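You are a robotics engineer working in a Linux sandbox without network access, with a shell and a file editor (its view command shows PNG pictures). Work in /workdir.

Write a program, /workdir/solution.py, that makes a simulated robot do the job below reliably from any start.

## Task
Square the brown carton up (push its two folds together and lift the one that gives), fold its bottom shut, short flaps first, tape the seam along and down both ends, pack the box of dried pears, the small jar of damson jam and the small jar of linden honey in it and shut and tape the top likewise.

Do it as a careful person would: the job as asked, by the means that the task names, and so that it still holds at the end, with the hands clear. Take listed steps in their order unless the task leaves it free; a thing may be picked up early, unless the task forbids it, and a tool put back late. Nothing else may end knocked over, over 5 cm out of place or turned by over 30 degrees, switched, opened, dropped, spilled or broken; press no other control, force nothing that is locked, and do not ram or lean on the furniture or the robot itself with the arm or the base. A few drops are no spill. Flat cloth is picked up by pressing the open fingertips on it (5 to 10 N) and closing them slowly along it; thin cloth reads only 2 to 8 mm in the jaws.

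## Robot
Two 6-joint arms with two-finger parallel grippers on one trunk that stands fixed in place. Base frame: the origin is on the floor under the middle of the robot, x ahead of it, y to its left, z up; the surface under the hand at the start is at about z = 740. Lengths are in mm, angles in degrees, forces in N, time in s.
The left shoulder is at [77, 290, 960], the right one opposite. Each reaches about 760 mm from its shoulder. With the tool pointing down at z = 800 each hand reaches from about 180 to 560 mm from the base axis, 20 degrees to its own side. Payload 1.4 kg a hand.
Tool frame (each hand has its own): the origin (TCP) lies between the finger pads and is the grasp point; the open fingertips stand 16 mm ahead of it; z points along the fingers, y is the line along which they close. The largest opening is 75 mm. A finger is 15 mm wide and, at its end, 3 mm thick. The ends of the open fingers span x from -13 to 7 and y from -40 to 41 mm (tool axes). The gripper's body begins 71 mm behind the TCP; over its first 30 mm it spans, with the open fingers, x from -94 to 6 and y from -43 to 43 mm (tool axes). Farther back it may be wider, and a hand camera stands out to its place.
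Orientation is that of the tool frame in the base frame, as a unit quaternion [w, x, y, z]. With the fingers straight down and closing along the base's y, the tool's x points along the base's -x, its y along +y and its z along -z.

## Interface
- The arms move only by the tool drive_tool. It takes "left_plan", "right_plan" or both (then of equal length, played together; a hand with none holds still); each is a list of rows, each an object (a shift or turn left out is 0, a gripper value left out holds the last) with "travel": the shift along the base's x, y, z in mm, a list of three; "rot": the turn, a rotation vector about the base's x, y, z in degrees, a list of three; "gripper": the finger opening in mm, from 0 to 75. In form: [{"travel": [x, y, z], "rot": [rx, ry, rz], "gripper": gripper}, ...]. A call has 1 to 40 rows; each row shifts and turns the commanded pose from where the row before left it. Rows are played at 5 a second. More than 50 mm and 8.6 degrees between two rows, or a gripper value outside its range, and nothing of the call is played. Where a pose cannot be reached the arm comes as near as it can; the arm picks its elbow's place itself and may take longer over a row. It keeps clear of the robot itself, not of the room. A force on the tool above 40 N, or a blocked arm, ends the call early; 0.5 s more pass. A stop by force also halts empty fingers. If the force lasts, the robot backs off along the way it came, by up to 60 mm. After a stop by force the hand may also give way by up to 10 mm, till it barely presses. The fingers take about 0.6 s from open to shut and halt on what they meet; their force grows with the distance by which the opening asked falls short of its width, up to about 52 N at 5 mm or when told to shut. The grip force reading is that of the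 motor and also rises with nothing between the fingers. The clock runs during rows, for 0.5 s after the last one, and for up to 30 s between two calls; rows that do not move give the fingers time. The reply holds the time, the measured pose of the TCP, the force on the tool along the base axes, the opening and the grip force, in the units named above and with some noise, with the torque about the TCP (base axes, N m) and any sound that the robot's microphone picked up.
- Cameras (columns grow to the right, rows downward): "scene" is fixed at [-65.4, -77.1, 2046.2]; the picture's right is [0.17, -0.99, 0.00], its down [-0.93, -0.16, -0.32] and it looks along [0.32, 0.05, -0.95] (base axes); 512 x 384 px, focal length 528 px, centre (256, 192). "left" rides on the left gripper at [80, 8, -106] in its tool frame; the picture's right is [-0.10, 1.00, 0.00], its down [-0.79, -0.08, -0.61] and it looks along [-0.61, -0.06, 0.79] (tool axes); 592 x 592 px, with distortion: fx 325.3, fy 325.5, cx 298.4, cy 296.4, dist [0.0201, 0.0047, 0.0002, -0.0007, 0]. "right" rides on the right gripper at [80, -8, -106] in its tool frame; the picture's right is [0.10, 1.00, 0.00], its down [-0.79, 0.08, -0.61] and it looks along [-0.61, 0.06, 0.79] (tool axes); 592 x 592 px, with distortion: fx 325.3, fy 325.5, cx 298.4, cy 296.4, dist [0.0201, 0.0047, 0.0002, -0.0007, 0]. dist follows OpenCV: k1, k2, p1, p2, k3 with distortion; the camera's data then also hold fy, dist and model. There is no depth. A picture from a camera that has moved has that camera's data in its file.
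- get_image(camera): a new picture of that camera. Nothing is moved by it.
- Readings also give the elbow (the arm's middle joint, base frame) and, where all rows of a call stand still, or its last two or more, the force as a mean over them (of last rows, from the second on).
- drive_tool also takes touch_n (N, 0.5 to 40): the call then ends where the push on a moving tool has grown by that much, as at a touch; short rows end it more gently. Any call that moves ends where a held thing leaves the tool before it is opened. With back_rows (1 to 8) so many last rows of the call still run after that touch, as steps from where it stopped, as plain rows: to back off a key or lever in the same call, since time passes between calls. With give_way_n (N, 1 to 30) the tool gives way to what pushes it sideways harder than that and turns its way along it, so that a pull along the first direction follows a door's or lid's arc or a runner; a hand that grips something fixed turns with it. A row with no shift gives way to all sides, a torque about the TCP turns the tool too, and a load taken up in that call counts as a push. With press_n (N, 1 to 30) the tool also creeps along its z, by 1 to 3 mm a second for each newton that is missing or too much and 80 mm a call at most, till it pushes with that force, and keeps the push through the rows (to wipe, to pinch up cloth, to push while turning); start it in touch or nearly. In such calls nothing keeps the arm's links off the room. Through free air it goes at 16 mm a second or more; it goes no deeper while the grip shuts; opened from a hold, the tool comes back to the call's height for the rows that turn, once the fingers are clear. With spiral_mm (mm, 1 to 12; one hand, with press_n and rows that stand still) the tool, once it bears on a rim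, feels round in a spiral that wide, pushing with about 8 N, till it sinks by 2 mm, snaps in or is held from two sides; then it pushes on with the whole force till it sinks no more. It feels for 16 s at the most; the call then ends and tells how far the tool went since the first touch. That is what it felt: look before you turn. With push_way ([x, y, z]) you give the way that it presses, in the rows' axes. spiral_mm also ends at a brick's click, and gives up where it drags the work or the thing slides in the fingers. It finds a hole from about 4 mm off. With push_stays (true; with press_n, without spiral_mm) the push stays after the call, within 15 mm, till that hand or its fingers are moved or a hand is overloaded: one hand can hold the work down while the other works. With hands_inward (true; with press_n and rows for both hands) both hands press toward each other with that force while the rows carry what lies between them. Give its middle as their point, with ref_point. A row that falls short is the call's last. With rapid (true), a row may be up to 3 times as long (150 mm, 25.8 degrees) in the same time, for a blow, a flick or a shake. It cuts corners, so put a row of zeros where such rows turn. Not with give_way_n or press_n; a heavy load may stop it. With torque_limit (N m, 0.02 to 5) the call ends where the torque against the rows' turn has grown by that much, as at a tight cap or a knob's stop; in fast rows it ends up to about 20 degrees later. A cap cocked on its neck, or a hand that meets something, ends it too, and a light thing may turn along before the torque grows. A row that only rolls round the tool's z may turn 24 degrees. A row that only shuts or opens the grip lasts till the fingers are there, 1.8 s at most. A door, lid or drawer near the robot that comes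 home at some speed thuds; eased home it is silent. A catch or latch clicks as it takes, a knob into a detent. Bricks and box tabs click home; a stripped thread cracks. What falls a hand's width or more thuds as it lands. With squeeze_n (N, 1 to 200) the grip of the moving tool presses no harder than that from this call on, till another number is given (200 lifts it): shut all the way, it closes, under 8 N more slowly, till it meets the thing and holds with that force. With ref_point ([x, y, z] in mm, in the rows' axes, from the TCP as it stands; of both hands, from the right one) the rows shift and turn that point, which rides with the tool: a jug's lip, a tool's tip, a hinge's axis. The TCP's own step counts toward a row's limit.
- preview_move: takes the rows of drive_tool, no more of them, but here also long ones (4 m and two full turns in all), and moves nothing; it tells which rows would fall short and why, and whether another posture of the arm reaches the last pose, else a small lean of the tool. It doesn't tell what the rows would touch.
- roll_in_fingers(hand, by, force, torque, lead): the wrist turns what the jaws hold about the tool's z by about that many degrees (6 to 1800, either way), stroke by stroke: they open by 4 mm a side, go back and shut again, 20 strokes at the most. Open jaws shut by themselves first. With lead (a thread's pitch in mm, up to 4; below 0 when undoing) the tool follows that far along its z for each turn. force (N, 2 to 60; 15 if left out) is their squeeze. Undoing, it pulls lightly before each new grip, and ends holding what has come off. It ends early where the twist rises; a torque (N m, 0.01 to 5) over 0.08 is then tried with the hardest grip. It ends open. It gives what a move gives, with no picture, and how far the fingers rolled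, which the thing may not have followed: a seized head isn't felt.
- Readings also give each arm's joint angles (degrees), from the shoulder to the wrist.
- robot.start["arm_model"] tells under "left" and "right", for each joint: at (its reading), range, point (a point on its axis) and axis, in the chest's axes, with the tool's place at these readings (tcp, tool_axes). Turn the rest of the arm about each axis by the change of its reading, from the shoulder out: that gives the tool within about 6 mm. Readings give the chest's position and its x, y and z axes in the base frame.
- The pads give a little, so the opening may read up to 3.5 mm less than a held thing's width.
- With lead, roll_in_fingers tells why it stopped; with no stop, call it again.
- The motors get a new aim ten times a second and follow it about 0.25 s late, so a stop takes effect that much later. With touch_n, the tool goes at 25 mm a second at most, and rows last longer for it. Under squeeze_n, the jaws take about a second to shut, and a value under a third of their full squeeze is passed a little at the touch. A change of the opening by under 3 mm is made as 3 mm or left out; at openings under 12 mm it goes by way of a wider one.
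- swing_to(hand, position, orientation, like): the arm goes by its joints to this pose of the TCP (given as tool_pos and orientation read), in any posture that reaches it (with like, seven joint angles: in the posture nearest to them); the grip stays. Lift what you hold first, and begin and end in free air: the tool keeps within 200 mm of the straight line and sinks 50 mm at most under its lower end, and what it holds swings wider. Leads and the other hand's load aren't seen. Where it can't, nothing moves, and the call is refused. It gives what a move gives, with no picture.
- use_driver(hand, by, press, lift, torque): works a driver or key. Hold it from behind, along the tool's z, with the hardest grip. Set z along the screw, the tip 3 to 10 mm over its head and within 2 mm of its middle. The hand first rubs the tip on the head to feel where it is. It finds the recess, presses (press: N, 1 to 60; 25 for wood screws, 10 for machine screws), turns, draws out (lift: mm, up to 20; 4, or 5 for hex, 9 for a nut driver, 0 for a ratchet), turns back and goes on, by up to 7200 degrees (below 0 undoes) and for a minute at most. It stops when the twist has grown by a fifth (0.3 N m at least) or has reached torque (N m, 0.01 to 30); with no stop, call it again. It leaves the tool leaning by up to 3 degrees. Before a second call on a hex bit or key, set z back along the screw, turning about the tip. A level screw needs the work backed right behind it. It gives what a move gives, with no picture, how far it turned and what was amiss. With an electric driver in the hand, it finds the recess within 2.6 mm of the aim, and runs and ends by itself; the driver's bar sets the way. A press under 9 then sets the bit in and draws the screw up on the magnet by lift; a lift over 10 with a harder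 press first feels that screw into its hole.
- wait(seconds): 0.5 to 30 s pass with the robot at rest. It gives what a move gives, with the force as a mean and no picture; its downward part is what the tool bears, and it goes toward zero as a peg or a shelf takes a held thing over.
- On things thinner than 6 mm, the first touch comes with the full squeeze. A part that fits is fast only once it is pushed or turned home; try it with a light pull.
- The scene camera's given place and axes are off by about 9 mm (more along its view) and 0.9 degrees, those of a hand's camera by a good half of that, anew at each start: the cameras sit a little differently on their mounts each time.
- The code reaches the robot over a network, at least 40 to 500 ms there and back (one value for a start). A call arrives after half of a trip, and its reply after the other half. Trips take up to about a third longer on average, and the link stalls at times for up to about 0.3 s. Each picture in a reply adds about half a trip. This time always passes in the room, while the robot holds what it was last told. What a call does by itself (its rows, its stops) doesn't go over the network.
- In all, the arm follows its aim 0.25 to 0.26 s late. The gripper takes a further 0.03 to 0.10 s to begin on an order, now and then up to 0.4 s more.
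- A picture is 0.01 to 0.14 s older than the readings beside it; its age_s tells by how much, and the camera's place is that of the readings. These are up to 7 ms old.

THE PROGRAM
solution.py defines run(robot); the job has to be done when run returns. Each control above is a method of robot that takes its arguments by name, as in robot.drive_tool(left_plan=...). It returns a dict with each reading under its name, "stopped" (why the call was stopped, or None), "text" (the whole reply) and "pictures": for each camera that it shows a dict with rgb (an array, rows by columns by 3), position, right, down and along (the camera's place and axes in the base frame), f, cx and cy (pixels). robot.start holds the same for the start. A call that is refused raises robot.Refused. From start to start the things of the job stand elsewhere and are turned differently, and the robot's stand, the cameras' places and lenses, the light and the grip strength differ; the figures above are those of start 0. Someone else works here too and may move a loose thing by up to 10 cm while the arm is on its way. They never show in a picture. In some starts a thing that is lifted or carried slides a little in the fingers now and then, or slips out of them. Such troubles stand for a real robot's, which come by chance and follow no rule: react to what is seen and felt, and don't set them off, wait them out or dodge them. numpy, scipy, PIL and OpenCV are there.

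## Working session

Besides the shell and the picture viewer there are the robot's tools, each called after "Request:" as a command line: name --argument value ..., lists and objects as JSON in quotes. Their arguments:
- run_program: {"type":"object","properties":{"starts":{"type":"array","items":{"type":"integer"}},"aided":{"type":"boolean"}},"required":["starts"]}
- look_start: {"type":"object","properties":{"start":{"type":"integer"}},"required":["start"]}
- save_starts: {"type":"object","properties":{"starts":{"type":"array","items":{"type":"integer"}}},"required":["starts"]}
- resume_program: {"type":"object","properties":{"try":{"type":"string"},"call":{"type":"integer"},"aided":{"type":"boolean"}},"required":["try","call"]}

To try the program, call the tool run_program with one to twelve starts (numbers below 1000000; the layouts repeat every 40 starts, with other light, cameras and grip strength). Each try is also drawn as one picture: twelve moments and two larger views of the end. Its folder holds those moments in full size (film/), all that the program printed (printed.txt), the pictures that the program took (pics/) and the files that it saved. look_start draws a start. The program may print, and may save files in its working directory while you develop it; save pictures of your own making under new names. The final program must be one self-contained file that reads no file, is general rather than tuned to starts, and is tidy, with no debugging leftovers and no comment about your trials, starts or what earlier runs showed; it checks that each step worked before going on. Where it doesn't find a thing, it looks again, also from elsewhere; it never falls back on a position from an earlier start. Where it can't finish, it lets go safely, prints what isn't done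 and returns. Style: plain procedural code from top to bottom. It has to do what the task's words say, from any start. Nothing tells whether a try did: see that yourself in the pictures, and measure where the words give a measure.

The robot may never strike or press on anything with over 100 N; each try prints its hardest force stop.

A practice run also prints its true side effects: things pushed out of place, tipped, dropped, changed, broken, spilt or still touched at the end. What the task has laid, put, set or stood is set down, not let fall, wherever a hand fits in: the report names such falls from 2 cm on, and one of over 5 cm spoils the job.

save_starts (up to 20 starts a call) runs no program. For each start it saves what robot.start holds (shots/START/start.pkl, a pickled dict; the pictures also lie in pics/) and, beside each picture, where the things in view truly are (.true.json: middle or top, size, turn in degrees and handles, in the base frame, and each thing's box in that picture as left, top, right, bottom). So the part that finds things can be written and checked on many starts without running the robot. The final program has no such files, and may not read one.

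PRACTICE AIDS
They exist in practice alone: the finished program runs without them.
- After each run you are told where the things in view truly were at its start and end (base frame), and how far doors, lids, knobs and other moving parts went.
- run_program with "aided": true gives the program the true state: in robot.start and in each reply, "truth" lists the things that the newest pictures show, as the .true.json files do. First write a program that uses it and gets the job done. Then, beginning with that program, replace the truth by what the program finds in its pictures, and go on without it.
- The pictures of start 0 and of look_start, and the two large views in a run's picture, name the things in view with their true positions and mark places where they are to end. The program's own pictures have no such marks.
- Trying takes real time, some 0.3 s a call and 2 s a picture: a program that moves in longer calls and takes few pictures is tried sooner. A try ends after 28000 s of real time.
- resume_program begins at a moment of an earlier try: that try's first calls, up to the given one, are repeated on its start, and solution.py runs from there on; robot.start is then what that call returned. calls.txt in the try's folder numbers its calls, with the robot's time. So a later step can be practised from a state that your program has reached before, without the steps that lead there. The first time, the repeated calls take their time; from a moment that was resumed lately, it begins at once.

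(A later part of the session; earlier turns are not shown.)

View /workdir/tmp/far349.png

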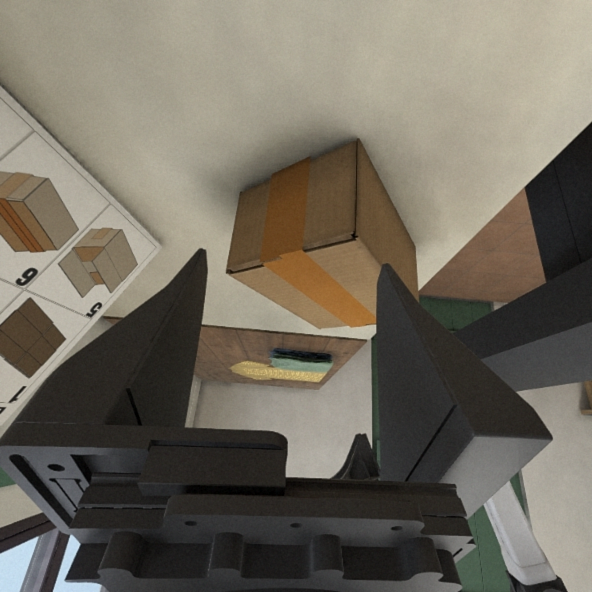

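```bash
cd /workdir; for s in 341 344 349 351; do echo "== $s"; cat runs/137_start$s/printed.txt; done; cp view_end.py solution.py
```

```text
== 341
Trouble in taping one half of the bottom: a move was stopped (stopped in row 10 (right hand): the held thing left the tool; the commanded pose is now the measured one).
Trouble in taping one half of the top: a move was stopped (stopped in row 9 (right hand): the held thing left the tool; the commanded pose is now the measured one).
Trouble in taping the other half of the top: a move was stopped (stopped in row 16 (right hand): the held thing left the tool; the commanded pose is now the measured one).
The carton is packed, shut and taped.
== 344
Trouble in packing the box of dried pears: a move was stopped (stopped in row 5 (left hand): the held thing left the tool; the commanded pose is now the measured one).
The carton is packed, shut and taped.
== 349
Trouble in taping one half of the bottom: a move was stopped (stopped in row 20 (right hand): the held thing left the tool; the commanded pose is now the measured one).
Trouble in taping the other half of the bottom: a move was stopped (stopped in row 9 (right hand): the force on the tool passed its limit at 40 N (the readings are from after the stop); the commanded pose is now the measured one).
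The carton is packed, shut and taped.
== 351
Trouble in packing the jar of linden honey: a move was stopped (stopped in row 4 (left hand): the held thing left the tool; the commanded pose is now the measured one).
Trouble in taping the other half of the top: a move was stopped (stopped in row 5 (right hand): the held thing left the tool; the commanded pose is now the measured one).
The carton is packed, shut and taped.
```

Request:
resume_program --try "137_start341" --call 972

```text
start 341: the program ran to its end; ended at 2018 s after 5 calls; force stops 0; side effects: none; picture: runs/139_start341/film.png
truly, at the start (base frame, mm): brown carton middle [427.0, -177.0, 742.0], turned -63.0 degrees; box of dried pears middle [568.0, 161.0, 770.0], turned 134.0 degrees; brown carton inside top [387.0, -197.0, 813.0], turned -63.0 degrees; small jar of damson jam middle [315.0, 89.0, 776.0], turned 123.0 degrees; small jar of linden honey middle [414.0, 7.0, 776.0], turned -178.0 degrees; brown carton left bottom flap middle [339.0, -187.0, 748.0], turned to 0.0 degrees (shut 90.0, open 0.0); brown carton front bottom flap middle [349.0, -216.0, 742.0], turned to 0.0 degrees (shut 90.0, open 0.0); brown carton back bottom flap middle [412.0, -341.0, 751.0], turned to 0.0 degrees (shut 90.0, open 0.0); brown carton left wall middle [413.0, -150.0, 748.0], turned to 2.0 degrees (shut 90.0, open 0.0); brown carton back wall middle [489.0, -302.0, 751.0], turned to 178.0 degrees (shut 90.0, open 0.0); brown carton left top flap middle [487.0, -113.0, 748.0], turned to 0.0 degrees (shut 90.0, open 0.0); brown carton front top flap middle [504.0, -138.0, 742.0], turned to 0.0 degrees (shut 90.0, open 0.0); brown carton back top flap middle [567.0, -263.0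, 751.0], turned to 0.0 degrees (shut 90.0, open 0.0); folded green t-shirt middle [427.0, 690.0, 771.0], turned -89.0 degrees; folded blue t-shirt middle [430.0, 695.0, 750.0], turned -91.0 degrees; red tape gun middle [513.0, -514.0, 769.0], turned 5.0 degrees
truly, at the end (base frame, mm): brown carton middle [480.0, -25.0, 792.0], turned -55.0 degrees; box of dried pears middle [434.0, -60.0, 773.0], turned -142.0 degrees; small jar of damson jam middle [459.0, -119.0, 783.0], turned -72.0 degrees; small jar of linden honey middle [377.0, -18.0, 783.0], turned 171.0 degrees; brown carton right top flap middle [460.0, -124.0, 839.0], turned to 89.8 degrees (shut 90.0, open 0.0); brown carton right wall middle [482.0, -153.0, 792.0], turned to 87.3 degrees (shut 90.0, open 0.0); brown carton back top flap middle [396.0, -93.0, 843.0], turned to 90.2 degrees (shut 90.0, open 0.0); brown carton back wall middle [367.0, -113.0, 792.0], turned to 92.7 degrees (shut 90.0, open 0.0); brown carton front top flap middle [451.0, -46.0, 843.0], turned to 90.2 degrees (shut 90.0, open 0.0); red tape gun middle [506.0, -512.0, 769.0], turned 5.0 degrees; brown carton left top flap middle [386.0, -14.0, 839.0], turned to 89.8 degrees (shut 90.0, open 0.0); brown carton left wall middle [364.0, 14.0, 792.0], turned to 87.3 degrees (shut 90.0, open 0.0); carton leaflet middle [857.0, -161.0, 873.0], turned -89.0 degrees; folded green t-shirt middle [427.0, 690.0, 771.0], turned -89.0 degrees
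truly, parts that move: brown carton left bottom flap turns from 90 (shut) to 0 (open) degrees: 0 at the start, -1.2 to 119 on the way, 89.7 at the end; brown carton front bottom flap turns from 90 (shut) to 0 (open) degrees: 0 at the start, -3.3 to 90.4 on the way, 90 at the end; brown carton back bottom flap turns from 90 (shut) to 0 (open) degrees: 0 at the start, -7.2 to 90.3 on the way, 90 at the end; brown carton left wall turns from 90 (shut) to 0 (open) degrees: 2 at the start, 2 to 135 on the way, 87.3 at the end; brown carton back wall turns from 90 (shut) to 0 (open) degrees: 178 at the start, 45 to 178 on the way, 92.7 at the end; brown carton left top flap turns from 90 (shut) to 0 (open) degrees: 0 at the start, 0 to 97.7 on the way, 89.8 at the end; brown carton front top flap turns from 90 (shut) to 0 (open) degrees: 0 at the start, -2.3 to 90.3 on the way, 90.2 at the end; brown carton back top flap turns from 90 (shut) to 0 (open) degrees: 0 at the start, -0.7 to 90.3 on the way, 90.2 at the end
[ 465.88873042 -288.43244473  928.88777175] [ 0.04488853  0.5130782  -0.8571673 ]
```

```bash
cd /workdir; cp sol137.py solution.py; d=$(ls -dt runs/*_start341 | head -1); echo $d; cp $(ls runs/139_start341/pics/*right.png | tail -1) tmp/far341.png
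```

```text
runs/139_start341
```

View /workdir/tmp/far341.png

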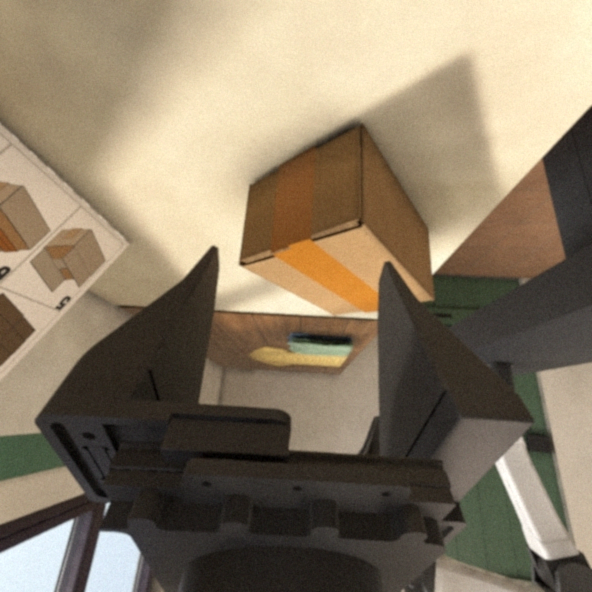

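```bash
cd /workdir; cmp solution.py sol137.py && cmp solution.py runs/137_start340/solution.py && echo identical; python3 -m py_compile solution.py && echo compiles; grep -nE "open\(|pickle|truth|dbg|imwrite|import |start [0-9]" solution.py; sed -n 1,12p solution.py
```

```text
identical
compiles
2:import itertools
3:import re
5:import cv2
6:import numpy as np
7:from scipy.optimize import least_squares, minimize
8:from scipy.spatial.distance import cdist
9:from scipy.spatial.transform import Rotation
"""Square up a flat carton, shut and tape its bottom, pack three things in it, shut and tape its top."""
import itertools
import re

import cv2
import numpy as np
from scipy.optimize import least_squares, minimize
from scipy.spatial.distance import cdist
from scipy.spatial.transform import Rotation

X, Y, UP = np.eye(3)
TABLE = 740.0
```

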